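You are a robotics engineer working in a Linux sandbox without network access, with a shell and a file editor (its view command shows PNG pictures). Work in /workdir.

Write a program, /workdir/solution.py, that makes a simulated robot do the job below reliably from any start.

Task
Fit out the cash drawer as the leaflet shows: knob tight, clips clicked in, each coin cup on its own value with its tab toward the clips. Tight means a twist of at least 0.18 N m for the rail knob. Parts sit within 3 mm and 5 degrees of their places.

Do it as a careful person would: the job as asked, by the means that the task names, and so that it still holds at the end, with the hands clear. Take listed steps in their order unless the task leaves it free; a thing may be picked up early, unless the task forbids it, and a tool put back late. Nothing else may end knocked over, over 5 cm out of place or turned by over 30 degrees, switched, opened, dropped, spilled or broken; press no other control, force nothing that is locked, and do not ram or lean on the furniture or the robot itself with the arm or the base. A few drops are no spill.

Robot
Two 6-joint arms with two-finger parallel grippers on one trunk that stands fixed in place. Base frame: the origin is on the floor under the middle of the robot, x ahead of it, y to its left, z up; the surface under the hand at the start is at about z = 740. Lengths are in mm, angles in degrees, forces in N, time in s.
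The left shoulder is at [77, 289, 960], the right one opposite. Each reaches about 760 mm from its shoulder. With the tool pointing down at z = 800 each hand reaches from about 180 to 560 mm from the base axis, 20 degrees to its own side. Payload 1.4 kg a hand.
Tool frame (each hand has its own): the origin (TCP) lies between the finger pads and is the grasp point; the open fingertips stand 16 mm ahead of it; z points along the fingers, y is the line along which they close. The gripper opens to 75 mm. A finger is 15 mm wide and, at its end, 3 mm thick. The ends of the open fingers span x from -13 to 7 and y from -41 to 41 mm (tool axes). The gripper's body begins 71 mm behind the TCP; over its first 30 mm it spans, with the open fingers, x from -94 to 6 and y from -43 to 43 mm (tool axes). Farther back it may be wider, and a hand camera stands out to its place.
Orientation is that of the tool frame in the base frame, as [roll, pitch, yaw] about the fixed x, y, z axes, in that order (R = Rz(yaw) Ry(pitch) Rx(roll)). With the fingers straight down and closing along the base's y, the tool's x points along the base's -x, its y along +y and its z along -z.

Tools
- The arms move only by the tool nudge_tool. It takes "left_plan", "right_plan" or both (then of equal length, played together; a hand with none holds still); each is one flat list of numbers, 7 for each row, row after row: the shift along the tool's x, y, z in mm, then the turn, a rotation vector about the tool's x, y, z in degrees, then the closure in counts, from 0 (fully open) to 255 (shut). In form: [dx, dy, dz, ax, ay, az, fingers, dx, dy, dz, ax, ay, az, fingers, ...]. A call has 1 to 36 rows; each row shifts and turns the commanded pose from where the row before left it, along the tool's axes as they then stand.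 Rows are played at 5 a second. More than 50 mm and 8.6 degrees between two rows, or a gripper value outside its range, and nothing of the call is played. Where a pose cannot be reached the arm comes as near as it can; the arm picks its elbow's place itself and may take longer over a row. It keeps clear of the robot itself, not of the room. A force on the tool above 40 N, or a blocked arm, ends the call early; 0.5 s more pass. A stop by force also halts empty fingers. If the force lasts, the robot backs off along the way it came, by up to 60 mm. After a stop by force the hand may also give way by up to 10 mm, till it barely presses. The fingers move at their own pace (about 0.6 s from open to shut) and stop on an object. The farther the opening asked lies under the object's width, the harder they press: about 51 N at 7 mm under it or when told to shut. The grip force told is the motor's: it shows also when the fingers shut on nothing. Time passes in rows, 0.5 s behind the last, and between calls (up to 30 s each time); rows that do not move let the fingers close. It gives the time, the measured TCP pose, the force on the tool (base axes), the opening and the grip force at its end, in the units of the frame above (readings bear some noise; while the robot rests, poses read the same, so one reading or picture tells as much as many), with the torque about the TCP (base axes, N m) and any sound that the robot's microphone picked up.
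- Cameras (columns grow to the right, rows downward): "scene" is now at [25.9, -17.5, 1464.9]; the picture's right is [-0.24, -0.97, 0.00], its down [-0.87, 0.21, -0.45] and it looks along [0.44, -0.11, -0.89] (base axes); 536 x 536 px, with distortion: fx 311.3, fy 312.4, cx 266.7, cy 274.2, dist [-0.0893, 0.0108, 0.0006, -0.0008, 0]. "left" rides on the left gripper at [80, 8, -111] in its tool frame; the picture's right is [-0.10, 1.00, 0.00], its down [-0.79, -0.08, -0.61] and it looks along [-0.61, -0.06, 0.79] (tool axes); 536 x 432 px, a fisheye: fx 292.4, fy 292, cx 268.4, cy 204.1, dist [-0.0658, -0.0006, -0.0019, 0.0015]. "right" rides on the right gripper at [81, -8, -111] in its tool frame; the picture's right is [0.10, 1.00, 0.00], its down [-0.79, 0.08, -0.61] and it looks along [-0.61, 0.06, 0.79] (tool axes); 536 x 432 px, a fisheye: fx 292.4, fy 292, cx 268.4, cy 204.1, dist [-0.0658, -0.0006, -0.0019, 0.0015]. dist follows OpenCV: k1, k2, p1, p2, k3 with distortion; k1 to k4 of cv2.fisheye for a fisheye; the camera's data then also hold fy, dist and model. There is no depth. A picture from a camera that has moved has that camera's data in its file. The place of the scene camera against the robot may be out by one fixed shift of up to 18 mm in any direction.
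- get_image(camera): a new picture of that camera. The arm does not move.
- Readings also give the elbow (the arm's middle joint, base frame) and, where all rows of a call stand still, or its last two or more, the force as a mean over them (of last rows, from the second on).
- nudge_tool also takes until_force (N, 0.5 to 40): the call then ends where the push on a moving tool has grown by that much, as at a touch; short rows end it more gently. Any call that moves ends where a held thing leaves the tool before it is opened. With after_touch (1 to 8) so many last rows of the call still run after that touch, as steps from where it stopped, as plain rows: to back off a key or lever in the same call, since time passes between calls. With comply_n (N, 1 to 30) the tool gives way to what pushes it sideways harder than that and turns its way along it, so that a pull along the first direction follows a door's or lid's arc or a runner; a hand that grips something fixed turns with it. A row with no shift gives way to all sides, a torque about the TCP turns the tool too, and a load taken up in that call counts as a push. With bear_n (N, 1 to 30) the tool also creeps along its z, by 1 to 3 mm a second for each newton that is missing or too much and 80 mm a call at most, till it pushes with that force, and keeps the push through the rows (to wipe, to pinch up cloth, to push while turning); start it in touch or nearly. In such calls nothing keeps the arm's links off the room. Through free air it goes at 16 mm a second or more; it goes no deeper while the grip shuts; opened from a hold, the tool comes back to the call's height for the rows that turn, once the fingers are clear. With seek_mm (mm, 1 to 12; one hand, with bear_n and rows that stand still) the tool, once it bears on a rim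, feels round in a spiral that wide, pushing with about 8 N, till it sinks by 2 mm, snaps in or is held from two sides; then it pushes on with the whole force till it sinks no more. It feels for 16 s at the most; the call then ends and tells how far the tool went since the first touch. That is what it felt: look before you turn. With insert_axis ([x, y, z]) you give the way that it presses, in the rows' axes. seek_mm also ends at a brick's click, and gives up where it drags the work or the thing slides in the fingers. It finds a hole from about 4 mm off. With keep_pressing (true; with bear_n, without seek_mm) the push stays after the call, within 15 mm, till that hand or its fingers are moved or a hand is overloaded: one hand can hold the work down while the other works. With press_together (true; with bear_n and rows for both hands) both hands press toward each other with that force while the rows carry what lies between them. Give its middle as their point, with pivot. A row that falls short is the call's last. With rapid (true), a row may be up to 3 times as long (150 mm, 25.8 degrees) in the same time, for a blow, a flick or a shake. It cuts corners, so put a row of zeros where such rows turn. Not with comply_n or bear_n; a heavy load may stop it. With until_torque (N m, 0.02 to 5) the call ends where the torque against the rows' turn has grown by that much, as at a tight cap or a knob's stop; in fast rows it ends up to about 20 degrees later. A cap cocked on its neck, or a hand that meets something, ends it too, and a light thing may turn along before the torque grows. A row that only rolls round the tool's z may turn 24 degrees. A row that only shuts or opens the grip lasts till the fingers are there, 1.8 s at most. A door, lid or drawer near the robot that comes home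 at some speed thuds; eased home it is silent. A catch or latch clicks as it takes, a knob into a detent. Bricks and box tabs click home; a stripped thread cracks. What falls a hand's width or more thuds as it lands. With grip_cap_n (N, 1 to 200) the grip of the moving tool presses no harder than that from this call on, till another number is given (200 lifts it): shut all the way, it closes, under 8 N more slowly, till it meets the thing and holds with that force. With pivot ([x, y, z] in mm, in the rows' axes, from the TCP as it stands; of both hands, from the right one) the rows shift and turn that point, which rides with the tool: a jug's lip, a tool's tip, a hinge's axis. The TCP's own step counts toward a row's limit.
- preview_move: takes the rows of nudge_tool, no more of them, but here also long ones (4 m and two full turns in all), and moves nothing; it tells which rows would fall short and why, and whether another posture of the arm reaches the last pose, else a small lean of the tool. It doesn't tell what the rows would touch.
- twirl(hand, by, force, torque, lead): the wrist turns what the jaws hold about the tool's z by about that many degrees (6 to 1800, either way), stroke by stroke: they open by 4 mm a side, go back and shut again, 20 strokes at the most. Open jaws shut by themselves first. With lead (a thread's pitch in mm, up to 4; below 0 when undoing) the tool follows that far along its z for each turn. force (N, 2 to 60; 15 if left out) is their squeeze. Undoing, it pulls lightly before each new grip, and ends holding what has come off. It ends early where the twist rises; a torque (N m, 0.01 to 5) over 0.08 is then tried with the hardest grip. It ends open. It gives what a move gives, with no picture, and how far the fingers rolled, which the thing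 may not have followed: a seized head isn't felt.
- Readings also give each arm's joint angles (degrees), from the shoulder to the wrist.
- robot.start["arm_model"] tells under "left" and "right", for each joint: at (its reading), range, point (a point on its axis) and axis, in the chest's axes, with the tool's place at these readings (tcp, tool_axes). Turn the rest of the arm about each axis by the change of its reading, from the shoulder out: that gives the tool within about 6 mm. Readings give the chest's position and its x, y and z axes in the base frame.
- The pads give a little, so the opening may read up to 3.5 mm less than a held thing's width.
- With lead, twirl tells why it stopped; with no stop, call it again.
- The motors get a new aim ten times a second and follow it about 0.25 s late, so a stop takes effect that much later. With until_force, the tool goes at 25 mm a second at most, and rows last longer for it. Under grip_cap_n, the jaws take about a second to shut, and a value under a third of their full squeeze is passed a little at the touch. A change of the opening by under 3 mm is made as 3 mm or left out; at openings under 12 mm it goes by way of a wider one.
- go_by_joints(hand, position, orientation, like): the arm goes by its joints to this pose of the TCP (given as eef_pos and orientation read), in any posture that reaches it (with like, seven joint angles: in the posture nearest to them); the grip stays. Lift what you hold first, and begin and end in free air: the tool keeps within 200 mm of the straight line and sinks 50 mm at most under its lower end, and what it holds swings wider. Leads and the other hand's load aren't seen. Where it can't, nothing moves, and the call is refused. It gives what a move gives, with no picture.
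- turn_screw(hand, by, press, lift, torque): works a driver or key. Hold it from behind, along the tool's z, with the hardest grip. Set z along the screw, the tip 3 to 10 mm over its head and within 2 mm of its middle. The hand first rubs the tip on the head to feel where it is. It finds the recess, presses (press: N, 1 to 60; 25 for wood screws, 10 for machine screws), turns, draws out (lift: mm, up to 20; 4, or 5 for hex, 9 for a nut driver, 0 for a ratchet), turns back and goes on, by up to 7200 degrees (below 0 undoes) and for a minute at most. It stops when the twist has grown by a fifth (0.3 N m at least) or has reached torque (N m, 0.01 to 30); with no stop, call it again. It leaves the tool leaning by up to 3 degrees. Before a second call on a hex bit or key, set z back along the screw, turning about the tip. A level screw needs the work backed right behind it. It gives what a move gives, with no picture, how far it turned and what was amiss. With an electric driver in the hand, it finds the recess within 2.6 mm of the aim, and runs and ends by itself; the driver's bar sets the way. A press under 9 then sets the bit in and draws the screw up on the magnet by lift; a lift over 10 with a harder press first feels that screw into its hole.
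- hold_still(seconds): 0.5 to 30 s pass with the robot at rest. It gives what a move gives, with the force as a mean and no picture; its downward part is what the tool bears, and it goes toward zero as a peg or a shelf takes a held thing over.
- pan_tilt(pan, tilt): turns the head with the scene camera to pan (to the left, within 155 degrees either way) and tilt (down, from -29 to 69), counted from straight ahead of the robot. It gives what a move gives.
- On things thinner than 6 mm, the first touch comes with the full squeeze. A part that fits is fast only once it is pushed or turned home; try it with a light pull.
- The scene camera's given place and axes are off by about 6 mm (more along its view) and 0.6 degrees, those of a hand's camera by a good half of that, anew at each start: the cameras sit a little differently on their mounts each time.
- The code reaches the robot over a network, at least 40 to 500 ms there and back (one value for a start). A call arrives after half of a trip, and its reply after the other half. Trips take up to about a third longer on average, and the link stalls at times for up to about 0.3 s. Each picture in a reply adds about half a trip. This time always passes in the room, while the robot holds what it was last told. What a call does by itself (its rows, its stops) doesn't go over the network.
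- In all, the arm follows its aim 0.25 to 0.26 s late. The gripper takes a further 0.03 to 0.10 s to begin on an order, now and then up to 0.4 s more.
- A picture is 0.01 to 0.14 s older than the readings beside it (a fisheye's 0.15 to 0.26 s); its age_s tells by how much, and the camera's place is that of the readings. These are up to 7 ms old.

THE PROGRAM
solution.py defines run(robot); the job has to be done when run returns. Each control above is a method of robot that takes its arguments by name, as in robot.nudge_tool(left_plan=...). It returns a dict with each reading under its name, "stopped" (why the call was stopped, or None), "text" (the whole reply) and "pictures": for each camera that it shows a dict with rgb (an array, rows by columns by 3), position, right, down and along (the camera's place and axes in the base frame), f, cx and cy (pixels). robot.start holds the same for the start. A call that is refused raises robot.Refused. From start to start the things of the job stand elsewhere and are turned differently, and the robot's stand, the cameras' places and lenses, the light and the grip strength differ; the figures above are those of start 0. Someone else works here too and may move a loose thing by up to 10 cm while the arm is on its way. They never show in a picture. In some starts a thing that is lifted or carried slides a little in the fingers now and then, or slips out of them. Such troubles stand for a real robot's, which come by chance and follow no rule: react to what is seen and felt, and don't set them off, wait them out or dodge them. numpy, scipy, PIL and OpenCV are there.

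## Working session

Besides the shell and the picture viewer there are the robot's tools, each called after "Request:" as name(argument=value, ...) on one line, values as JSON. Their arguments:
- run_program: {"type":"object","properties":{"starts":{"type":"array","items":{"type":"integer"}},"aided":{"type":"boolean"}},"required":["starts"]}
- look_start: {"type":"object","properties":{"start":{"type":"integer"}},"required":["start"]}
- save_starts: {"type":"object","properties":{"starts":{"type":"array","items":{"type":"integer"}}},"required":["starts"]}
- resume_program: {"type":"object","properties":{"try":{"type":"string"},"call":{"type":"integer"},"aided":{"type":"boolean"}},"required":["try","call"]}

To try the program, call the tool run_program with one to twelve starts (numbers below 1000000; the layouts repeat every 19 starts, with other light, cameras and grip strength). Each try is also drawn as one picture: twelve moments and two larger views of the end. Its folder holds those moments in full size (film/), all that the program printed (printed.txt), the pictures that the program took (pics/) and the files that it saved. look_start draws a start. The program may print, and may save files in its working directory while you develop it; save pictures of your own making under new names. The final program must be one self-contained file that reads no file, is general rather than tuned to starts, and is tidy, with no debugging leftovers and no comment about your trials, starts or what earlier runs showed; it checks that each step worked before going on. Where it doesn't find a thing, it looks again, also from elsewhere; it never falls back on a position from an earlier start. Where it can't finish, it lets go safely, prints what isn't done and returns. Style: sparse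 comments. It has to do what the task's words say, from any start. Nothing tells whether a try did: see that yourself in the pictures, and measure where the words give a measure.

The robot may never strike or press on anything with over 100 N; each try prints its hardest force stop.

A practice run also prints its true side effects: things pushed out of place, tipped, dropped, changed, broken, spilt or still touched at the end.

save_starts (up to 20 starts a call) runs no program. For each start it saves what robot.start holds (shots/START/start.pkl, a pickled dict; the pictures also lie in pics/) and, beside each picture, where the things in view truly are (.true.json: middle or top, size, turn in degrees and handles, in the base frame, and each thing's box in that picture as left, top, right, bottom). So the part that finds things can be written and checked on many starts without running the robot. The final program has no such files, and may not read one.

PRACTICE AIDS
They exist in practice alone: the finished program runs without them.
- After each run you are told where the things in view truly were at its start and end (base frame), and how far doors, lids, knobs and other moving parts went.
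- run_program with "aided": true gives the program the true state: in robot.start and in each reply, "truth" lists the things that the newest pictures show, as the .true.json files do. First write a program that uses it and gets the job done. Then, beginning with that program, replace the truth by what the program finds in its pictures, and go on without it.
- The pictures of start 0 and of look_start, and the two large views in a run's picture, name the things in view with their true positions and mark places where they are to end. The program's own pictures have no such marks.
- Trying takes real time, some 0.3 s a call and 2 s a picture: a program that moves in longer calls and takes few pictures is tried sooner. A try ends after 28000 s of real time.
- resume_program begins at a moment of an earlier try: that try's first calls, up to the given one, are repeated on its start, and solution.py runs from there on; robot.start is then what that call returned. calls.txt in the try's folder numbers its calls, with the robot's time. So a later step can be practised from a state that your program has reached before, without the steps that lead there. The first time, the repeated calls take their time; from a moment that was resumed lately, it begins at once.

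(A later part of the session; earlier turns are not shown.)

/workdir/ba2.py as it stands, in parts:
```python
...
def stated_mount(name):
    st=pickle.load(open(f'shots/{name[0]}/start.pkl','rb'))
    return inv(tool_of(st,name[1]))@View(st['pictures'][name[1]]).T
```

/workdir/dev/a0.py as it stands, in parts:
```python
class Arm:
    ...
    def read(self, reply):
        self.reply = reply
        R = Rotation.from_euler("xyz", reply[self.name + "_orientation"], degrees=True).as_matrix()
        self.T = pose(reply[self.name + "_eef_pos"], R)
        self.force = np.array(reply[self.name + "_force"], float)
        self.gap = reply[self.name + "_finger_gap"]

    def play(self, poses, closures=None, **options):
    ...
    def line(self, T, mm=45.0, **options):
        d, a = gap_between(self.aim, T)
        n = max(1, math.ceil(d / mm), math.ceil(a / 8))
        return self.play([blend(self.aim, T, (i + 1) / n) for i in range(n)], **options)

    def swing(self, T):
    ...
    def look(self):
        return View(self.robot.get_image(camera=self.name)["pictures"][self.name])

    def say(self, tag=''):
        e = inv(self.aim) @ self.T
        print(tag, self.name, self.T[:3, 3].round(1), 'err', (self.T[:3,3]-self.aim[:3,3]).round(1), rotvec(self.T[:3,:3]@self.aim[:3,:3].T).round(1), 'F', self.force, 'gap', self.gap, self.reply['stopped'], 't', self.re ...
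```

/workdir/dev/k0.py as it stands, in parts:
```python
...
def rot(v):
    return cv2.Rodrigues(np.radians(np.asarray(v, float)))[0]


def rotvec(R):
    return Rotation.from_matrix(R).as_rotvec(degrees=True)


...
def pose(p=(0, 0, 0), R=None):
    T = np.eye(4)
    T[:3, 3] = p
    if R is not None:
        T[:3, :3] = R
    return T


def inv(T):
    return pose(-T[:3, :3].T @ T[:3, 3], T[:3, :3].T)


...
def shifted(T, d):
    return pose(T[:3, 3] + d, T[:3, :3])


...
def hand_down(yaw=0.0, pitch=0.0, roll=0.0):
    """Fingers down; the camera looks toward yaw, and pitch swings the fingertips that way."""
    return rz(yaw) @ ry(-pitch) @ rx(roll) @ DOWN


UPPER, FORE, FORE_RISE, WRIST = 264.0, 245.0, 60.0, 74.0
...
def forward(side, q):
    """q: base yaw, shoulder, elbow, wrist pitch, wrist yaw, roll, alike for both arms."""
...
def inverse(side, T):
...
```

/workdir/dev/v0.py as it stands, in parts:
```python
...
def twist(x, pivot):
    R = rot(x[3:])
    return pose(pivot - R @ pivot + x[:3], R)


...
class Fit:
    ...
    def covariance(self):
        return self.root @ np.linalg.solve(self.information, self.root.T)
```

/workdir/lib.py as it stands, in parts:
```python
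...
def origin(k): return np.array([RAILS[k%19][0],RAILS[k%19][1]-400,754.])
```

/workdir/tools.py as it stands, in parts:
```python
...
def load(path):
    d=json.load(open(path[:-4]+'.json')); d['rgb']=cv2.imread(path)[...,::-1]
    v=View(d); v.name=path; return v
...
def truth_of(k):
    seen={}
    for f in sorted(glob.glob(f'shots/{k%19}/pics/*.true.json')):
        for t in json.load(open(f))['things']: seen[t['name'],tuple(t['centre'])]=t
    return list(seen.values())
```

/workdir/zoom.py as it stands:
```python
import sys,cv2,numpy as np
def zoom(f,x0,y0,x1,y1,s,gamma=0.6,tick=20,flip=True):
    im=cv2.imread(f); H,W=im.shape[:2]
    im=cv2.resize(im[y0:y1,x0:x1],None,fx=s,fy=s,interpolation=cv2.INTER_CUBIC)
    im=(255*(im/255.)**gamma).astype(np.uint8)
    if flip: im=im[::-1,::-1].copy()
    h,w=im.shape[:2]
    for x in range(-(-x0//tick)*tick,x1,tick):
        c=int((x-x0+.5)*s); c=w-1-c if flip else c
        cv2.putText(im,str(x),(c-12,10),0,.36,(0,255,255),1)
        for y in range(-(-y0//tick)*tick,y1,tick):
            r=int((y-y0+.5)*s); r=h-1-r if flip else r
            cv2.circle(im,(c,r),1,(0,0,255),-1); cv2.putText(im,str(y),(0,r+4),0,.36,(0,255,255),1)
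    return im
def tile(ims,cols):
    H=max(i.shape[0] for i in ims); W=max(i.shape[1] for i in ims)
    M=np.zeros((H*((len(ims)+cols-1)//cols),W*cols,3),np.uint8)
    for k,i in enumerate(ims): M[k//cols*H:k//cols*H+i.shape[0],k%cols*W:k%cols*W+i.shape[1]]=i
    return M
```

```bash
cd /workdir; cat lib.py tools.py; cat dev/e3.py dev/base0.py; ls; ls runs; cat ba2.py | head -80
```

```text
import os as _os
for _f in ['dev/k0.py','dev/k1.py','dev/v0.py','dev/glyph.py','dev/m0.py','dev/m1.py','dev/p0.py','dev/c0.py','dev/g0.py','tools.py']:
    if _os.path.exists(_f): exec(compile(open(_f).read(),_f,'exec'))
RAILS=[(375,260),(325,260),(475,410),(425,360),(425,360),(475,410),(325,360),(475,360),(425,310),(425,260),(425,460),(425,410),(375,460),(375,310),(425,410),(425,410),(325,360),(325,360),(375,360)]
def origin(k): return np.array([RAILS[k%19][0],RAILS[k%19][1]-400,754.])
import json,glob,pickle,sys,os
np.set_printoptions(precision=2,suppress=True,linewidth=170)
def load(path):
    d=json.load(open(path[:-4]+'.json')); d['rgb']=cv2.imread(path)[...,::-1]
    v=View(d); v.name=path; return v
def rectify(v,z,x0,x1,y0,y1,s=2,T=None,grid=50,gamma=1):
    xs=np.arange(x1,x0,-1/s); ys=np.arange(y1,y0,-1/s)
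    P=np.stack(np.meshgrid(xs,ys,indexing='ij')+(np.full((len(xs),len(ys)),z),),-1)
    if T is not None: P=apply(T,P)
    uv=v.project(P).astype(np.float32)
    im=cv2.remap(v.rgb[...,::-1].copy(),uv[...,0],uv[...,1],cv2.INTER_CUBIC)
    im=(255*(im/255.)**gamma).astype(np.uint8)
    if grid:
        for x in range(int(np.ceil(x0/grid))*grid,int(x1)+1,grid):
            r=int((x1-x)*s); cv2.putText(im,str(x),(0,r),0,.4,(0,255,255),1)
            for y in range(int(np.ceil(y0/grid))*grid,int(y1)+1,grid):
                c=int((y1-y)*s); cv2.circle(im,(c,r),1,(0,0,255),-1); cv2.putText(im,str(y),(c-10,10),0,.4,(0,255,255),1)
    return im
from zoom import tile
def draw(v,bodies,others=(),s=2,gamma=.7,crop=None,spacing=4,fit=None):
    im=cv2.resize(v.rgb[...,::-1],None,fx=s,fy=s,interpolation=cv2.INTER_CUBIC); im=(255*(im/255.)**gamma).astype(np.uint8)
    if bodies:
        e=Edges(v,bodies,list(others),spacing,0,6000)
        off,st=e.find(2.5) if e.count else (np.zeros((0,3)),np.zeros((0,3)))
        like=(st*np.exp(-off**2/1.3)).max(1) if e.count else []
        for u,l in zip(e.uv,like):
            c=(0,255,0) if l>.4 else (0,0,255)
            p=np.round((u+.5)*s-.5).astype(int); im[p[1]:p[1]+1+(s>2),p[0]:p[0]+1+(s>2)]=c
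    if crop is not None:
        x0,y0,x1,y1=[int(max(0,c)*s) for c in crop]; im=im[y0:y1,x0:x1]
    if v.fisheye: im=im[::-1,::-1]
    im=im.copy(); cv2.putText(im,getattr(v,'name','').split('/')[-1][:-4],(3,12),0,.45,(0,255,255),1)
    return im
def around(v,P,r):
    u=v.project(np.array(P,float)); return (u[0]-r,u[1]-r,u[0]+r,u[1]+r)
def tool_of(st,side): return pose(st[side+'_eef_pos'],Rotation.from_euler('xyz',st[side+'_orientation'],degrees=True).as_matrix())
def truth_of(k):
    seen={}
    for f in sorted(glob.glob(f'shots/{k%19}/pics/*.true.json')):
        for t in json.load(open(f))['things']: seen[t['name'],tuple(t['centre'])]=t
    return list(seen.values())


def run(robot):
    L=Arm(robot,'left'); R=Arm(robot,'right')
    for A in (L,R):
        A.swing(pose([300,A.side*520,930],hand_down(A.side*30)))
    robot.pan_tilt(pan=0,tilt=60)
    truth=robot.get_image(camera='scene')['truth']
    truth=truth['things'] if isinstance(truth,dict) else truth
    for A in (L,R):
        A.swing(pose([390,A.side*520,870],hand_down(A.side*50,0)))
        for g in (0,100,200):
            A.closure=g; A.line(A.aim); A.look(); A.say('fingers')
        A.closure=0
        A.swing(pose([400,A.side*420,930],hand_down(A.side*20)))
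    for t in truth:
        if t['tilt']>5 or t['name']=='rail knob':
            print(t)
            c=np.array(t['centre']); A=L if c[1]>-50 else R
            az=heading(c-[60,300*A.side,0])
            for yaw in (az-80,az,az+80):
                best=None
                for pit in (0,10,20,30,40):
                    for lean in (0,10,20,30):
                        Rm=rz(az)@ry(-lean)@rz(-az)@hand_down(yaw,pit)
                        p=c-Rm@np.array([25,0,60.]); p[2]=max(p[2],835)
                        T=pose(p,Rm)
                        if best is None and slack(A.side,T)>2: best=T
                if best is not None:
                    A.swing(best); A.look()
            A.line(shifted(A.aim,[-20,0,20]))
import numpy as np, cv2, time, pickle
from scipy.spatial.transform import Rotation as Rot

def rpy(o): return Rot.from_euler('xyz', o, degrees=True).as_matrix()
def rv(v): return Rot.from_rotvec(v, degrees=True).as_matrix()
def tov(R): return Rot.from_matrix(R).as_rotvec(degrees=True)
DOWN=np.diag([-1.,1,-1])
def down(yaw=0,pitch=0): return rv([0,0,yaw])@rv([0,-pitch,0])@DOWN

class Arm:
    def __init__(s,robot,side):
        s.r=robot; s.side=side; s.g=0; s.read(robot.start); s.cp=s.p.copy(); s.cR=s.R.copy()
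    def read(s,d):
        s.d=d; s.p=np.array(d[s.side+'_eef_pos']); s.R=rpy(d[s.side+'_orientation'])
    def rows(s,p,R,step=40,ang=8):
        p=np.array(p,float)
        w=tov(s.cR.T@R); n=int(max(1,np.ceil(np.linalg.norm(p-s.cp)/step),np.ceil(np.linalg.norm(w)/ang)))
        out=[]; Rk=s.cR
        for i in range(n):
            out+=list(Rk.T@(p-s.cp)/n)+list(w/n)+[s.g]; Rk=Rk@rv(w/n)
        return [float(x) for x in out]
    def go(s,p,R,**kw):
        d=s.r.nudge_tool(**{s.side+'_plan':s.rows(p,R)},**kw)
        s.cp=np.array(p,float); s.cR=R; s.read(d)
        print(s.side,'cmd',s.cp.round(1),'err',(s.p-s.cp).round(1),tov(s.R@R.T).round(1),'F',d[s.side+'_force'],d['stopped'],'t',d['time_s'], list(d.get('pictures',{})))
        return d
D.pkl
P.pkl
P3.pkl
P4.pkl
PH.pkl
PH2.pkl
PKC.pkl
PL.pkl
ba.py
ba2.py
cupT.pkl
dev
floor.npy
hyp.pkl
kin_test.py
lay.py
lib.py
mont.py
par.py
par2.py
pics
runs
sceneT.pkl
shots
solution.py
start0
t.py
t2.py
t_k.py
tools.py
up.py
v
views.pkl
views2.pkl
views3.pkl
views4.pkl
zoom.py
002_start1
003_start12
004_start12
005_start10
005_start14
005_start6
006_start10
006_start6
def adjust2(P,free,groups,iters=4,reach=3,sigma=2.0,verbose=True,margin=3):
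    """groups: dict(T, pivot(local point or None), root, obs=[(view, build(P)->model, others)]) one pose per group"""
    P=dict(P); n=len(free)
    for it in range(iters):
        keep=[]; cache={}
        for G in groups:
            Jp,Jq,OFF,ST,W=[],[],[],[],[]; T=G['T']; piv=apply(T,G.get('pivot',(0,0,0)))
            for v,build,others in G['obs']:
                if build not in cache: cache[build]=(build(P),[build({**P,k:P[k]+0.05}) for k in free])
                m,ms=cache[build]
                e=Edges(v,[(m,T)],others,2.5,margin,2500)
                if e.count<5: continue
                mo=np.einsum('nij,ni->nj',e.motion(piv),e.normal); Jp.append(mo@G['root']); base=m.along(e.line,e.t)
                Jq.append(np.stack([(((mm.along(e.line,e.t)-base)/0.05)@T[:3,:3].T*mo[:,:3]).sum(1) for mm in ms],1) if n else np.zeros((e.count,0)))
                o,s=e.find(reach); OFF.append(o); ST.append(s); W.append(e.weight)
            if Jp: keep.append((G,piv,*map(np.concatenate,(Jp,Jq,OFF,ST,W))))
        dq=np.zeros(n); dz=[np.zeros(k[2].shape[1]) for k in keep]
        for width in np.geomspace(reach/2,0.8,5):
            A=np.eye(n)/sigma**2; b=np.zeros(n); st_=[]; sup=[]
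            for (G,piv,Jp,Jq,off,st,wt),z in zip(keep,dz):
                miss=off-(Jp@z+Jq@dq)[:,None]; like=st*np.exp(-miss**2/2/width**2); r=off[np.arange(len(off)),like.argmax(1)]; w=like.max(1)*wt
                G['support']=w.sum()/wt.sum(); sup.append(G['support'])
                Hi=np.linalg.inv(Jp.T*w@Jp+np.eye(len(z))); B=Jq.T*w@Jp; gp=Jp.T*w@r-(G.get('z',0) if G.get('anchor') else 0)
                A+=Jq.T*w@Jq-B@Hi@B.T; b+=Jq.T*w@r-B@Hi@gp; st_.append((Hi,B,gp))
            dq=np.linalg.solve(A,b) if n else dq; dz=[Hi@(gp-B.T@dq) for Hi,B,gp in st_]
        for k,d in zip(free,dq): P[k]=float(P[k]+d)
        for kk,z in zip(keep,dz):
            G=kk[0]; G['T']=twist(G['root']@z,kk[1])@G['T']; G['z']=G.get('z',0)+z
    if verbose:
        sd=np.sqrt(np.diag(np.linalg.inv(A))) if n else []
        print('support',np.round(sup,2),' '.join('%s=%.2f(%.2f)'%(k,P[k],s) for k,s in zip(free,sd)))
    return P
def stated_mount(name):
    st=pickle.load(open(f'shots/{name[0]}/start.pkl','rb'))
    return inv(tool_of(st,name[1]))@View(st['pictures'][name[1]]).T
```

View /workdir/start0/pics/000_scene.png

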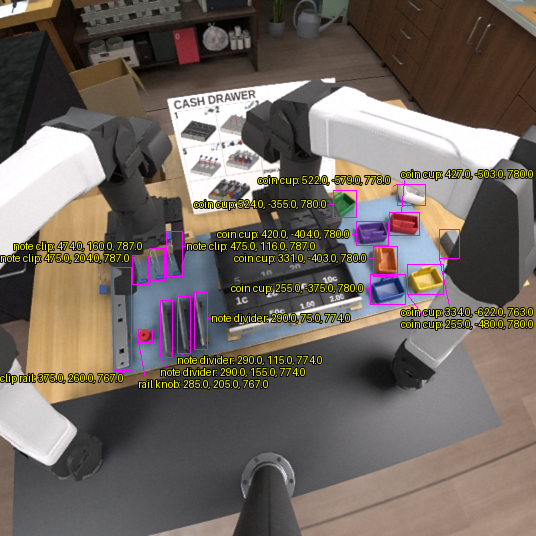

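```bash
cd /workdir; cat > t.py <<'E'
exec(open('lib.py').read())
for k in range(19):
    o=origin(k); print('==',k,o)
    s=''
    for t in truth_of(k):
        c=np.array(t['centre'])-o
        if t['name'] in('note divider','clip rail'): 
            if t['tilt']>1: s+=f" {t['name']} TILT"
            continue
        if t['name']=='note clip' and t['tilt']<5: continue
        s+=f" {t['name'].split()[-1]}({c[0]:.0f},{c[1]:.0f},{c[2]:.0f};{t.get('turn',t.get('turn_deg',0)):.0f};t{t['tilt']:.0f})"
    print(s)
print(truth_of(0)[0])
E
python t.py; cat runs/006_start6/calls.txt | head -20
```

```text
== 0 [ 375. -140.  754.]
 cup(147,-439,24;0;t20) cup(-41,-482,9;0;t90) cup(52,-363,26;0;t0) cup(-120,-235,26;0;t0) cup(-44,-263,26;0;t0) cup(149,-215,26;0;t0) cup(-120,-340,26;0;t0) cup(45,-264,26;0;t0) knob(-90,345,13;0;t0)
== 1 [ 325. -140.  754.]
 cup(29,-326,26;0;t0) cup(64,-446,22;0;t22) cup(120,-340,26;0;t0) cup(-120,-235,26;0;t0) cup(-118,-447,22;0;t16) cup(159,-239,26;0;t0) cup(-120,-340,26;0;t0) cup(40,-235,26;0;t0) knob(6,184,13;0;t0)
== 2 [475.  10. 754.]
 cup(40,-340,26;0;t0) cup(-51,-221,26;0;t0) cup(34,-210,26;0;t0) cup(-120,-235,26;0;t0) cup(-33,-366,26;0;t0) cup(71,-443,23;0;t19) cup(-120,-340,26;0;t0) cup(147,-228,26;0;t0) knob(-57,182,13;0;t0)
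== 3 [425. -40. 754.]
 cup(46,-384,26;0;t0) cup(-40,-235,26;0;t0) cup(142,-345,26;0;t0) cup(-120,-235,26;0;t0) cup(-126,-447,21;0;t27) cup(122,-263,26;0;t0) cup(-120,-340,26;0;t0) cup(40,-235,26;0;t0) knob(-37,356,13;0;t0)
== 4 [425. -40. 754.]
 cup(-36,-446,22;0;t16) cup(-48,-213,26;0;t0) cup(161,-347,26;0;t0) cup(-120,-235,26;0;t0) cup(11,-319,26;0;t0) cup(141,-268,26;0;t0) cup(-120,-340,26;0;t0) cup(40,-235,26;0;t0) knob(-90,345,13;0;t0) clip(179,44,5;0;t90)
== 5 [475.  10. 754.]
 cup(40,-340,26;0;t0) cup(-53,-242,26;0;t0) cup(183,-378,22;0;t17) cup(88,-430,26;0;t0) cup(-40,-340,26;0;t0) cup(-14,-445,23;0;t16) cup(-114,-420,26;0;t0) cup(83,-229,26;0;t0) knob(-68,340,13;0;t0) clip(178,100,4;0;t74)
== 6 [325. -40. 754.]
 cup(70,-347,26;0;t0) cup(-43,-274,26;0;t0) cup(107,-444,23;0;t17) cup(-120,-235,26;0;t0) cup(-26,-483,9;0;t90) cup(154,-237,26;0;t0) cup(-109,-398,26;0;t0) cup(40,-235,26;0;t0) knob(-90,345,13;0;t0)
== 7 [475. -40. 754.]
 cup(40,-340,26;0;t0) cup(-35,-263,26;0;t0) cup(-39,-446,22;0;t16) cup(-120,-235,26;0;t0) cup(-81,-342,26;0;t0) cup(116,-267,26;0;t0) cup(138,-364,26;0;t0) cup(40,-235,26;0;t0) knob(-90,345,13;0;t0)
== 8 [425. -90. 754.]
 cup(10,-442,23;0;t21) cup(-40,-235,26;0;t0) cup(120,-340,26;0;t0) cup(-119,-214,26;0;t0) cup(-40,-340,26;0;t0) cup(50,-237,26;0;t0) cup(-125,-393,26;0;t0) cup(179,-416,23;0;t18) knob(9,308,13;0;t0) clip(34,205,10;0;t91)
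== 9 [ 425. -140.  754.]
 cup(155,-223,26;0;t0) cup(-83,-441,24;0;t21) cup(142,-374,26;0;t0) cup(-120,-235,26;0;t0) cup(-54,-315,26;0;t0) cup(30,-447,22;0;t15) cup(-120,-340,26;0;t0) cup(-5,-210,26;0;t0) knob(-130,356,13;0;t0)
== 10 [425.  60. 754.]
 cup(36,-441,24;0;t21) cup(-23,-249,26;0;t0) cup(48,-334,26;0;t0) cup(-120,-235,26;0;t0) cup(133,-384,26;0;t0) cup(155,-215,26;0;t0) cup(-127,-326,26;0;t0) cup(40,-235,26;0;t0) knob(-90,345,13;0;t0) clip(139,179,6;0;t71) clip(54,234,10;0;t91)
== 11 [425.  10. 754.]
 cup(40,-340,26;0;t0) cup(125,-408,26;0;t0) cup(36,-445,23;0;t18) cup(-120,-235,26;0;t0) cup(-40,-340,26;0;t0) cup(133,-227,26;0;t0) cup(-116,-381,26;0;t0) cup(-10,-232,26;0;t0) knob(20,328,13;0;t0)
== 12 [375.  60. 754.]
 cup(151,-431,26;0;t0) cup(-86,-224,26;0;t0) cup(139,-334,26;0;t0) cup(-120,-330,26;0;t0) cup(24,-384,26;0;t0) cup(128,-202,26;0;t0) cup(-115,-445,23;0;t18) cup(40,-235,26;0;t0) knob(218,145,-1;0;t180)
== 13 [375. -90. 754.]
 cup(151,-420,26;0;t0) cup(-40,-235,26;0;t0) cup(49,-446,22;0;t16) cup(-77,-430,26;0;t0) cup(-23,-340,26;0;t0) cup(161,-253,26;0;t0) cup(-118,-235,26;0;t0) cup(74,-299,26;0;t0) knob(9,327,13;0;t0)
== 14 [425.  10. 754.]
 cup(40,-340,26;0;t0) cup(10,-236,26;0;t0) cup(133,-331,26;0;t0) cup(-118,-251,26;0;t0) cup(81,-427,26;0;t0) cup(120,-235,26;0;t0) cup(-116,-446,22;0;t23) cup(-49,-351,26;0;t0) knob(23,315,13;0;t0) clip(175,212,5;0;t78)
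== 15 [425.  10. 754.]
 cup(-136,-332,26;0;t0) cup(-26,-209,26;0;t0) cup(126,-416,26;0;t0) cup(-120,-235,26;0;t0) cup(116,-309,26;0;t0) cup(-81,-428,26;0;t0) cup(5,-443,23;0;t19) cup(120,-211,26;0;t0) knob(-30,352,13;0;t0) clip(96,305,10;0;t91)
== 16 [325. -40. 754.]
 cup(40,-340,26;0;t0) cup(-25,-203,26;0;t0) cup(151,-361,26;0;t0) cup(-120,-235,26;0;t0) cup(-90,-328,26;0;t0) cup(182,-211,22;0;t16) cup(-46,-449,20;0;t23) cup(83,-218,26;0;t0) knob(9,294,13;0;t0)
== 17 [325. -40. 754.]
 cup(40,-340,26;0;t0) cup(-40,-235,26;0;t0) cup(147,-361,26;0;t0) cup(-52,-445,23;0;t17) cup(-40,-340,26;0;t0) cup(152,-234,26;0;t0) cup(-120,-340,26;0;t0) cup(40,-235,26;0;t0) knob(-31,349,13;0;t0)
== 18 [375. -40. 754.]
 cup(133,-443,23;0;t17) cup(-43,-245,26;0;t0) cup(52,-330,26;0;t0) cup(-120,-235,26;0;t0) cup(-43,-443,23;0;t17) cup(161,-245,26;0;t0) cup(-120,-340,26;0;t0) cup(81,-207,26;0;t0) knob(-64,350,13;0;t0)
{'name': 'note divider', 'centre': [290.0, 75.0, 774.0], 'size': [4.0, 128.0, 39.0], 'yaw': -90.0, 'tilt': 0, 'foot_top_z': [754.0, 793.0], 'box': [194, 292, 207, 349]}
1 2.4 s nudge_tool
2 5.3 s nudge_tool
3 6.5 s pan_tilt
4 6.5 s get_image
5 7.7 s nudge_tool
6 8.5 s nudge_tool
7 8.6 s get_image
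8 9.6 s nudge_tool
9 9.6 s get_image
10 10.6 s nudge_tool
11 10.7 s get_image
12 12.1 s nudge_tool
13 13.3 s nudge_tool
14 14.1 s nudge_tool
15 14.1 s get_image
16 15.1 s nudge_tool
17 15.2 s get_image
18 16.2 s nudge_tool
19 16.3 s get_image
20 17.7 s nudge_tool
```

```bash
cd /workdir; python - <<'E'
import cv2
im=cv2.imread('runs/006_start10/film.png'); print(im.shape)
E
ls runs/006_start10/film runs/006_start10/pics | head -80
```

```text
(1000, 1280, 3)
runs/006_start10/film:
00_0s.png
01_5s.png
02_5s.png
03_11s.png
04_17s.png
05_23s.png
06_37s.png
07_47s.png
08_53s.png
09_59s.png
10_66s.png
11_67s.png

runs/006_start10/pics:
000_left.json
000_left.png
000_right.json
000_right.png
000_scene.json
000_scene.png
005_scene.json
005_scene.png
008_left.json
008_left.png
010_left.json
010_left.png
013_left.json
013_left.png
017_right.json
017_right.png
020_right.json
020_right.png
022_right.json
022_right.png
026_right.json
026_right.png
028_right.json
028_right.png
031_right.json
031_right.png
034_left.json
034_left.png
037_left.json
037_left.png
039_left.json
039_left.png
043_left.json
043_left.png
045_left.json
045_left.png
048_left.json
048_left.png
052_left.json
052_left.png
054_left.json
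054_left.png
057_left.json
057_left.png
```

```bash
cd /workdir; ls -lt *.py | head -8; grep -l lever *.py; cat t2.py | head -60; python - <<'E'
import pickle
D=pickle.load(open('/workdir/D.pkl','rb')); print(type(D), len(D)); k=list(D)[0] if isinstance(D,dict) else 0; print(k, D[k].keys() if hasattr(D[k],'keys') else D[k])
E
```

```text
-rw-r--r-- 1 agent agent   502 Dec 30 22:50 t.py
-rw-r--r-- 1 agent agent  1036 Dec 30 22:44 t2.py
-rw-r--r-- 1 agent agent   492 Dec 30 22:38 lib.py
-rw-r--r-- 1 agent agent  2263 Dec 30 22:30 tools.py
-rw-r--r-- 1 agent agent  2002 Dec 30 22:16 par2.py
-rw-r--r-- 1 agent agent  2360 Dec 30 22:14 ba2.py
-rw-r--r-- 1 agent agent 10001 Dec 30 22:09 solution.py
-rw-r--r-- 1 agent agent  3434 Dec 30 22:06 par.py
import pickle,numpy as np
from scipy.optimize import minimize
np.set_printoptions(precision=2,suppress=True,linewidth=170)
data=pickle.load(open('hyp.pkl','rb'))
for tag in ('scene','right'):
    d=[r for n,c,r in data if tag in n]; has=[r for r in d if r[:,0].any()]; miss=[r for r in d if not r[:,0].any() and r[:,8].min()<35 and r[:,5].max()>.8 and r[:,2].max()>.75]
    F=lambda r:np.c_[r[:,1:6],np.minimum(r[:,6],200)/200]
    def loss(w): return sum(-np.log(np.exp(F(r)@w)[r[:,0]>0].sum()/np.exp(F(r)@w).sum()) for r in has)+.002*w@w
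    w=minimize(loss,np.zeros(6)).x
    acc=lambda w:np.mean([r[np.argmax(F(r)@w),0] for r in has])
    print(tag,len(d),len(has),'missed',len(miss),w,acc(w),acc(np.array([1,.8,.5,0,0,0])),acc(np.array([1,.8,.5,-2,0,0])),acc(np.array([1,1,1,-3,0,0])))
    print(' good',np.percentile(np.array([r[r[:,0]>0][0] for r in has]),[5,50,95],axis=0)[:,1:7].T.round(2).tolist())
    print(' false',np.percentile(np.array([r[-1] for r in d if r[:,8].min()>60]),[5,50,95],axis=0)[:,1:7].T.round(2).tolist())
<class 'dict'> 62
runs/004_start12/pics/002_left.png dict_keys(['T', 'mount'])
```

View /workdir/runs/006_start10/film.png

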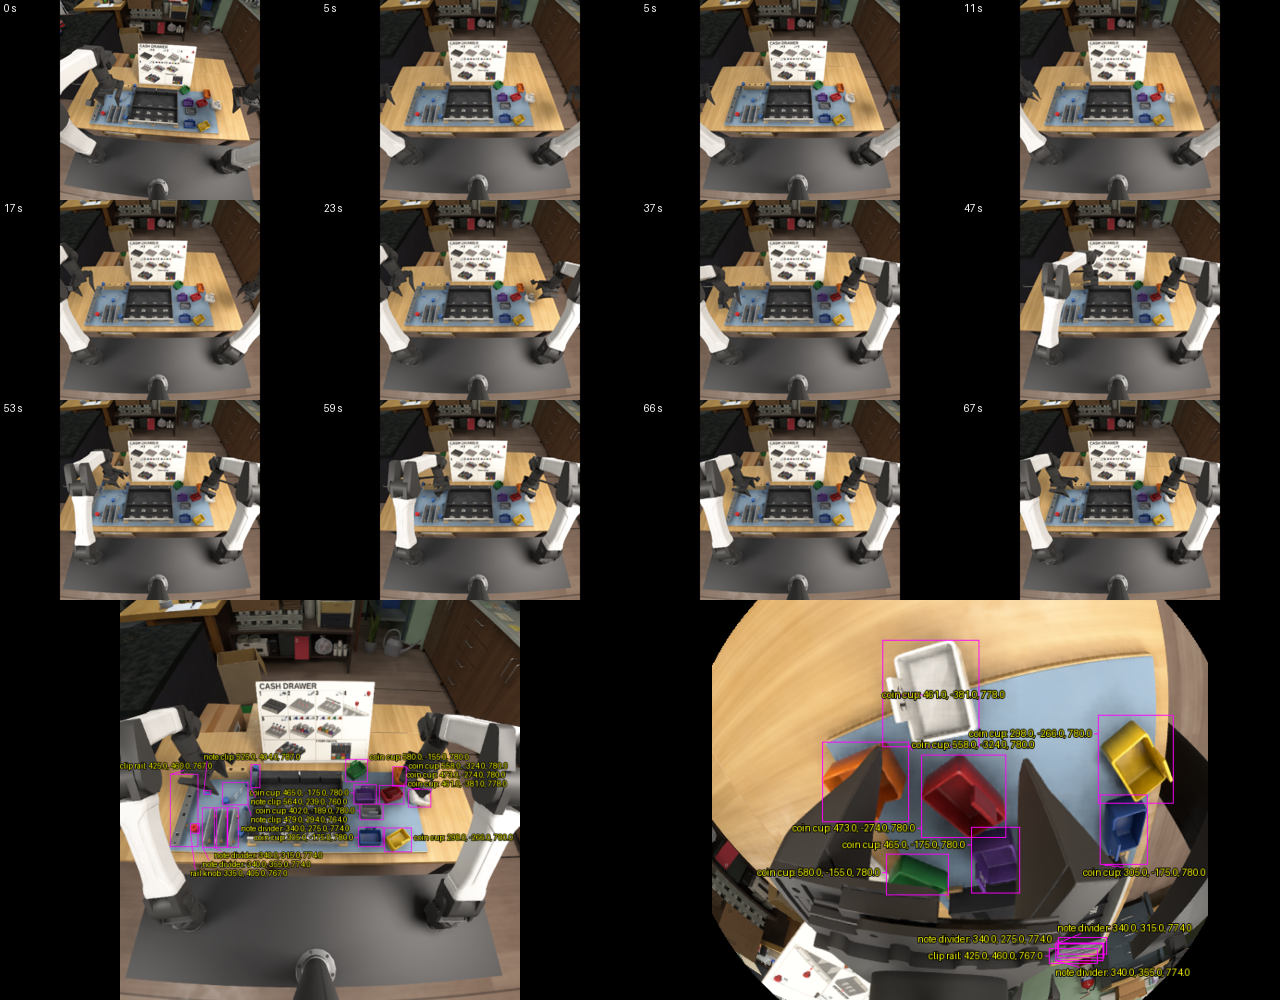

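```bash
cd /workdir; cat > dev/k2.py <<'E'


class Posture:
    """Kalman filter for where a hand truly is in the station's frame, given its joint readings.

    State: joint offsets (6), sag of the pitch joints (3), shift and turn of the arm's foot (6),
    of the tool (6), and a rest that holds only near the present pose (6)."""

    SPREAD = np.repeat((0.9, 2.4, 0.3, 11.0, 0.8, 1.2, 0.3, 0.7, 0.15), 3)

    def __init__(self, side, station):
        self.side, self.frame, self.foot = side, inv(station), np.array([60.0, 300.0 * side, 960.0])
        self.state, self.cov, self.last = np.zeros(27), np.diag(self.SPREAD ** 2), None
        self.state[6:9], self.state[13] = (0.3, 0.5, 1.0), -1.0
        self.settle()

    def settle(self):
        self.base, self.tool = self.frame @ twist(self.state[9:15], self.foot), twist(self.state[15:21], np.zeros(3))
        self.from_base, self.from_tool = inv(self.base), inv(self.tool)
        self.rest_turn = rot(self.state[24:27])

    def bend(self, q, T):
        a, b, c = np.radians((q[0], q[1], q[1] + q[2] - 90))
        weight = (T[:2, 3] - 110 * T[:2, 2] - self.foot[:2]) @ (math.cos(a), math.sin(a)) - 20
        elbow = UPPER * math.sin(b)
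        levers = weight - np.array([0, elbow, elbow + FORE * math.cos(c) + FORE_RISE * math.sin(c)])
        return self.state[:6] + np.r_[0, self.state[6:9] * levers / 300, 0, 0]

    def true(self, q):
        T = self.base @ forward(self.side, q + self.bend(q, forward(self.side, q))) @ self.tool
        return pose(T[:3, 3] + self.state[21:24], self.rest_turn @ T[:3, :3])

    def joints(self, W):
        """Joint readings at which the hand is truly at W, or None."""
        T = self.from_base @ pose(W[:3, 3] - self.state[21:24], self.rest_turn.T @ W[:3, :3]) @ self.from_tool
        q = inverse(self.side, T)
        return None if q is None else q - self.bend(q, T)

    def foresee(self, q):
        """The hand's pose at q, its change with the state, and the root of its covariance."""
        if self.last is not None:
            keep = math.exp(-np.abs(q - self.last).sum() / 60)
            self.state[21:] *= keep
            self.cov[21:] *= keep
            self.cov[:, 21:] *= keep
            self.cov[21:, 21:] += np.diag(self.SPREAD[21:] ** 2 * (1.05 - keep ** 2))
        self.last, state, H = q, self.state, []
        for step in np.vstack([np.eye(27) * 0.01, np.zeros(27)]):
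            self.state = state + step
            self.settle()
            H.append(self.true(q))
        W = H.pop()
        self.H = np.array([np.r_[T[:3, 3] - W[:3, 3], rotvec(T[:3, :3] @ W[:3, :3].T)] for T in H]).T / 0.01
        self.root = np.linalg.cholesky(self.H @ self.cov @ self.H.T)
        return W

    def learn(self, z, information):
        """z: the hand's error in units of the root; information: its inverse covariance, the prior's included."""
        gain = self.cov @ self.H.T @ np.linalg.inv(self.root).T
        self.state = self.state + gain @ z
        self.cov = self.cov - gain @ (np.eye(6) - np.linalg.inv(information)) @ gain.T
        self.settle()

    def doubt(self, shift, turn):
        """Allows for a station that may have slid."""
        self.cov[9:15, 9:15] += np.diag((shift, shift, 0.2, 0.02, 0.02, turn)) ** 2
E
sed -i "s#'dev/v0.py',#'dev/v0.py','dev/k2.py',#" lib.py
cat > t.py <<'E'
exec(open('lib.py').read()); exec(open('ba2.py').read())
D=pickle.load(open('D.pkl','rb'))
import re
groups={}
for n in D:
    m=re.match(r'runs/(\d+)_start(\d+)/pics/\d+_(\w+).png',n); groups.setdefault((m[1],int(m[2]),m[3]),[]).append(n)
for (r,k,side),names in groups.items():
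    sd=1 if side=='left' else -1
    P=Posture(sd,pose(origin(k))); ms=stated_mount((k,side))
    print(r,k,side)
    for n in sorted(names):
        v=load(n); q=inverse(sd,v.T@inv(ms))
        W=P.foresee(q); Wt=D[n]['T']@inv(D[n]['mount'])
        e=np.r_[Wt[:3,3]-W[:3,3],rotvec(Wt[:3,:3]@W[:3,:3].T)]
        z=np.linalg.solve(P.root,e); I=P.root.T@np.diag(1/np.repeat((.3,.08),3)**2)@P.root+np.eye(6)
        print('  ',e.round(1),'|z| %.1f'%np.linalg.norm(z),'sd',np.sqrt((P.root**2).sum(1)).round(1))
        P.learn(z-np.linalg.solve(I,z),I)
    print(P.state.round(1)); W=P.true(q); print(P.joints(W)-q)
E
python t.py
```

```text
004 12 left
   [ 1.4 -0.9 -5.5 -0.2  0.3 -2.1] |z| 0.9 sd [16.2 14.5 12.9  2.6  2.9  2.7]
   [-0.  -0.1  0.1  0.1  0.   0. ] |z| 0.4 sd [1.2 1.1 1.7 0.3 0.2 0.3]
   [ 1.1  0.   0.   0.1 -0.1 -0. ] |z| 1.4 sd [0.9 0.9 1.4 0.2 0.2 0.2]
   [-0.6  0.1  0.3  0.3  0.4  0.2] |z| 1.8 sd [1.7 1.6 0.9 0.4 0.4 0.2]
   [-1.2 -0.5 -0.1  0.   0.  -0.2] |z| 1.5 sd [1.2 1.3 0.9 0.3 0.3 0.2]
   [ 0.2  1.4 -0.  -0.  -0.   0.2] |z| 1.9 sd [1.  1.  1.1 0.2 0.2 0.2]
   [-0.1 -0.6 -0.9 -0.3  0.   0. ] |z| 1.3 sd [1.1 1.2 1.  0.3 0.2 0.2]
   [ 0.3  0.8  0.2 -0.  -0.   0.2] |z| 1.5 sd [0.8 0.8 0.9 0.2 0.2 0.2]
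   [ 0.9 -0.2  0.7 -0.1  0.3  0.1] |z| 2.1 sd [1.1 1.  1.2 0.2 0.2 0.2]
   [-0.2 -0.5 -0.8  0.2 -0.  -0.1] |z| 1.5 sd [1.  1.  0.9 0.2 0.2 0.2]
   [-1.1  3.9 -2.1 -3.  -1.6 -0.7] |z| 22.5 sd [0.8 0.9 0.8 0.2 0.2 0.2]
   [ 0.2 -0.8  0.6  0.8  0.8  0.1] |z| 6.0 sd [0.9 0.9 0.9 0.2 0.2 0.2]
   [ 0.2 -0.9  0.4  0.2  0.2 -0.1] |z| 2.3 sd [0.8 0.9 0.9 0.2 0.2 0.2]
   [-0.1 -0.7 -0.3  0.2 -0.2  0. ] |z| 2.1 sd [0.8 0.7 0.7 0.2 0.2 0.2]
   [-0.3  1.4  0.2  1.1  0.1  0.1] |z| 5.1 sd [0.9 1.  0.8 0.2 0.2 0.2]
   [ 0.5 -2.4 -0.5 -0.4 -0.  -0.1] |z| 3.4 sd [0.9 0.9 0.8 0.2 0.2 0.2]
   [-0.6  0.1 -0.6 -0.1 -0.1 -0.2] |z| 2.1 sd [0.9 0.8 0.9 0.2 0.2 0.2]
   [-0.4 -0.8 -1.4  0.1  0.2 -0.1] |z| 2.6 sd [0.7 0.7 0.8 0.2 0.2 0.1]
   [-0.3 -0.3  1.2  0.   0.  -0. ] |z| 1.9 sd [0.7 0.6 0.7 0.1 0.1 0.1]
   [ 0.4 -0.6  0.  -0.2  0.1 -0. ] |z| 1.4 sd [0.8 0.8 0.8 0.2 0.2 0.2]
   [ 0.1  1.5 -0.4  0.4 -0.2  0.1] |z| 3.0 sd [0.8 0.8 0.8 0.2 0.2 0.2]
   [ 0.9  0.5 -0.8 -0.   0.2  0.2] |z| 2.3 sd [0.8 0.9 0.8 0.2 0.2 0.2]
   [ 0.5  0.3 -0.4 -0.2  0.2  0.1] |z| 2.2 sd [0.8 0.8 0.7 0.2 0.2 0.1]
   [ 0.  -0.6 -0.8  0.3 -0.6 -0.3] |z| 4.2 sd [0.9 0.8 0.8 0.2 0.2 0.2]
   [ 0.4  0.5 -0.4 -0.1  0.2  0.2] |z| 2.1 sd [0.8 0.8 0.8 0.2 0.2 0.2]
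   [-0.1 -0.7 -0.   0.1 -0.1 -0.2] |z| 1.9 sd [0.8 0.9 0.8 0.2 0.2 0.2]
   [-0.8 -0.1  0.6  0.2 -0.4 -0.1] |z| 3.2 sd [0.8 0.8 0.8 0.2 0.2 0.2]
   [ 0.4  0.6  0.2  0.1 -0.   0.1] |z| 1.4 sd [0.7 0.7 0.7 0.1 0.1 0.1]
[ 0.   0.5  0.6 -0.4  0.1 -2.   0.4  0.4  0.9  2.5 -2.  -1.  -0.  -1.4 -0.  -0.8  0.4  1.9  0.4 -0.   0.   0.   0.4  0.4  0.1 -0.1  0. ]
[0.   0.   0.01 0.01 0.   0.  ]
004 12 right
   [  6.7 -12.3  -8.3  -4.4   2.3   4.6] |z| 3.0 sd [15.7 15.5 14.3  2.7  2.7  2.7]
   [ 1.1 -0.1 -1.6 -0.4 -0.3 -0. ] |z| 2.9 sd [1.2 1.2 0.8 0.2 0.2 0.2]
   [ 2.7  0.5 -1.1 -0.7  0.5 -0.2] |z| 2.6 sd [2.1 2.2 1.2 0.5 0.5 0.2]
   [-0.4 -0.5  0.4  0.1 -0.1  0.1] |z| 1.0 sd [1.  1.4 1.3 0.2 0.2 0.2]
   [-0.6  0.6 -0.5 -0.  -0.  -0. ] |z| 0.9 sd [1.2 1.2 0.9 0.3 0.3 0.2]
   [-1.8 -0.5  0.3 -0.1  0.3 -0. ] |z| 2.5 sd [1.  1.3 1.1 0.2 0.2 0.2]
   [-2.7  1.3 -0.8 -0.1  0.   0.2] |z| 3.8 sd [1.  1.  0.8 0.2 0.2 0.2]
   [-2.2  1.1 -0.8  0.1  0.2  0.1] |z| 2.1 sd [1.4 0.9 1.1 0.2 0.2 0.2]
   [ 0.6 -0.   0.5 -0.1 -0.2 -0.2] |z| 1.9 sd [1.  0.8 0.8 0.2 0.2 0.2]
   [-0.9  0.1  0.   0.1  0.   0.1] |z| 1.1 sd [1.1 0.9 0.9 0.2 0.2 0.2]
   [ 1.  -0.8  0.6  0.   0.2 -0. ] |z| 2.0 sd [1.2 0.8 1.  0.2 0.2 0.2]
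   [ 0.2 -0.7 -0.1 -0.1  0.  -0.2] |z| 1.6 sd [0.8 0.8 0.8 0.2 0.2 0.2]
   [-0.6 -0.2 -0.2  0.1 -0.1 -0.1] |z| 1.3 sd [0.9 0.9 0.9 0.2 0.2 0.2]
[ 0.5  0.7 -0.2  4.3 -1.9  3.7  0.4  0.5  1.1 18.5  2.3 -7.5 -0.2 -1.4  0.4 -0.7 -0.8  0.8 -0.2  0.2 -0.  -0.3 -0.2 -0.1  0.1 -0.  -0.1]
[ 0.    0.01  0.02  0.03  0.   -0.  ]
006 10 right
   [-4.1 -4.6  3.8 -1.4 -1.1 -2.9] |z| 1.5 sd [16.  16.  14.8  2.6  2.8  2.7]
   [ 9.4  0.7 -9.2  0.3  0.9 -0.1] |z| 8.2 sd [2.  2.2 1.6 0.4 0.4 0.2]
   [-1.1 -3.1 -3.6  0.4 -1.1 -0. ] |z| 5.3 sd [1.8 1.5 1.4 0.3 0.3 0.2]
[-0.8  0.4  1.4 -4.6  2.6 -1.3  0.5  0.6  1.  -6.1 10.8 18.9 -2.8  0.9 -0.7 -2.8 -2.3 -0.1  0.3  0.1  0.1  0.2 -0.7 -1.1  0.1 -0.2 -0. ]
[-0.   -0.    0.   -0.01 -0.   -0.  ]
006 10 left
   [ 0.  -4.  -7.1 -2.2  6.   2.1] |z| 3.3 sd [16.5 14.6 13.2  2.6  2.9  2.7]
   [ 0.2 -1.4  0.5  0.1 -0.2 -0.3] |z| 1.6 sd [2.3 2.  1.6 0.4 0.4 0.2]
   [-0.  -0.4 -1.   0.3  0.1 -0.2] |z| 1.5 sd [1.5 1.7 1.4 0.3 0.3 0.2]
   [-1.9  1.4 -0.9 -0.   0.3 -0.2] |z| 2.2 sd [2.5 2.8 3.  0.3 0.3 0.2]
   [-1.1  1.4 -0.6  0.1  0.3 -0.3] |z| 2.8 sd [1.1 1.  0.9 0.2 0.2 0.2]
   [-1.5  0.5  1.2  0.4 -0.6 -0.2] |z| 4.3 sd [1.  1.  0.9 0.2 0.2 0.2]
   [ 0.8  0.4 -1.6 -0.2 -0.   0.1] |z| 2.4 sd [0.9 0.9 0.9 0.2 0.2 0.2]
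   [-1.9 -0.2 -0.  -0.   0.1 -0.1] |z| 2.0 sd [1.1 0.8 0.9 0.2 0.2 0.2]
   [ 0.9  0.9 -0.7 -0.   0.1 -0.1] |z| 1.9 sd [0.9 0.8 0.8 0.2 0.2 0.2]
[ 0.2  0.2 -0.7  6.3 -1.2  1.4  0.3  0.5  0.9 23.6  0.6 -8.9  0.2 -0.5  0.2  0.7  0.1 -0.5  0.3 -0.3 -0.   0.5  0.6 -0.5 -0.   0.1 -0. ]
[-0.    0.01  0.02  0.04 -0.    0.  ]
006 6 right
   [ 2.1  0.1  4.9 -1.1 -0.2  0.7] |z| 0.6 sd [15.9 16.2 14.8  2.7  2.8  2.7]
   [-4.9 -5.1 -1.   2.9 -0.1 -1. ] |z| 9.1 sd [2.  2.3 1.6 0.4 0.4 0.2]
   [ -0.7   5.7 -10.3  -0.3  -3.   -0.9] |z| 13.9 sd [1.8 1.4 1.4 0.3 0.3 0.2]
   [ 2.7 -4.6 -5.5  0.4 -0.1  0.4] |z| 4.8 sd [1.3 2.2 1.9 0.3 0.3 0.2]
   [-5.4 -3.7  2.1  1.5  0.8 -0.4] |z| 11.7 sd [0.9 1.  0.8 0.2 0.2 0.2]
   [ 1.2  6.1 -2.9 -0.2 -1.2 -0.4] |z| 9.2 sd [1.  1.  1.  0.2 0.2 0.2]
[  0.4  -3.   -0.5   3.1   3.4  -0.4  -0.3   0.1   0.3   0.4 -10.5 -19.2  -1.3   1.2  -0.1   0.8  -2.7   0.4   0.1  -0.5   0.1  -0.1   2.3  -1.    0.   -0.5  -0.3]
[-0. -0. -0. -0. -0.  0.]
006 6 left
   [-1.5  1.7 -3.8  0.1  0.7  3.9] |z| 1.5 sd [16.2 14.1 12.2  2.6  2.8  2.7]
   [ 1.8  0.9 -0.9  0.1 -0.4 -1.1] |z| 5.5 sd [2.4 2.6 1.5 0.5 0.5 0.2]
   [ 0.1  0.8  0.1  0.3  0.3 -0.9] |z| 4.8 sd [1.6 1.6 1.3 0.4 0.4 0.2]
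[-0.   0.5 -0.2 -0.2  0.1  3.1  0.3  0.5  1.   1.4  2.8 -1.4  0.2 -0.5 -0.  -0.6 -0.8  0.   0.2 -0.2 -0.   0.   0.1  0.1  0.   0.1 -0.5]
[ 0. -0.  0. -0.  0. -0.]
```

```bash
cd /workdir; sed -i 's/SPREAD = np.repeat((0.9, 2.4,/SPREAD = np.repeat((0.9, 3.0,/' dev/k2.py
cat > dev/e4.py <<'E'


def run(robot):
    import os, pickle
    np.set_printoptions(precision=2,suppress=True,linewidth=170)
    print(os.getcwd(), os.path.exists('/workdir/lib.py'), os.cpu_count())
    L=Arm(robot,'left'); R=Arm(robot,'right')
    R.swing(pose([300,-520,930],hand_down(-30)))
    W=pose([420,-60,860],hand_down(0,15))
    r=L.swing(W); print(r['text']); print([k for k in r])
    q0=inverse(1,W); log=[]
    def go(qs,tag=''):
        L.play([forward(1,q) for q in qs]); q=inverse(1,L.T); log.append((tag,qs[-1],q,L.force))
        print(tag,'cmd',qs[-1]-q0,'got',q-q0,'mm',L.T[:3,3]-forward(1,qs[-1])[:3,3],'F',L.force)
    u=np.array([1,1,1,2,2,2.])
    for a in (1.5,0,-.1,-.2,-.1,0,.1,.2,.3,.4,.5,.6,.8,1,.8,.6,.4,.2,0):
        go([q0+u*a])
    for a in (1,-1):
        go([q0+u*a*2]); go([q0+u*a*b for b in (-.8,.6,-.45,.3,-.2,.1,0)],'dither')
        go([q0+u*a*2]); go([q0+u*a*b for b in (1.5,1,.6,.3,.1,0)],'slow')
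        go([q0],'rest')
    print(robot.preview_move(left_plan=[0,0,10,0,0,0,0, -400,0,0,0,0,0,0, 700,0,0,0,0,0,0]))
    print(robot.preview_move(left_plan=[0,0,10,0,0,0,0]))
    L.closure=255
    W=pose([330,40,800],hand_down(0,0)); L.swing(shifted(W,[0,0,60])); L.line(W)
    for z in (785,778,774,771,768,765,762,758,754,762,770,778,790):
        W[2,3]=z; L.line(W.copy()); L.say(str(z))
        if z in (785,768,754,790): L.look()
    L.line(shifted(W,[0,0,-40]),until_force=5); L.say('until'); print(L.reply['text'])
    L.line(shifted(L.aim,[0,0,30])); L.say('up')
    L.line(shifted(L.aim,[0,0,-25])); L.say('down')
    L.play([L.aim]*10,bear_n=10); L.say('bear'); print(L.reply['text'])
    L.line(shifted(L.aim,[0,0,40])); L.say('up')
E
cat dev/k0.py dev/k1.py dev/a0.py dev/e4.py > solution.py
```

```text
(no output)
```

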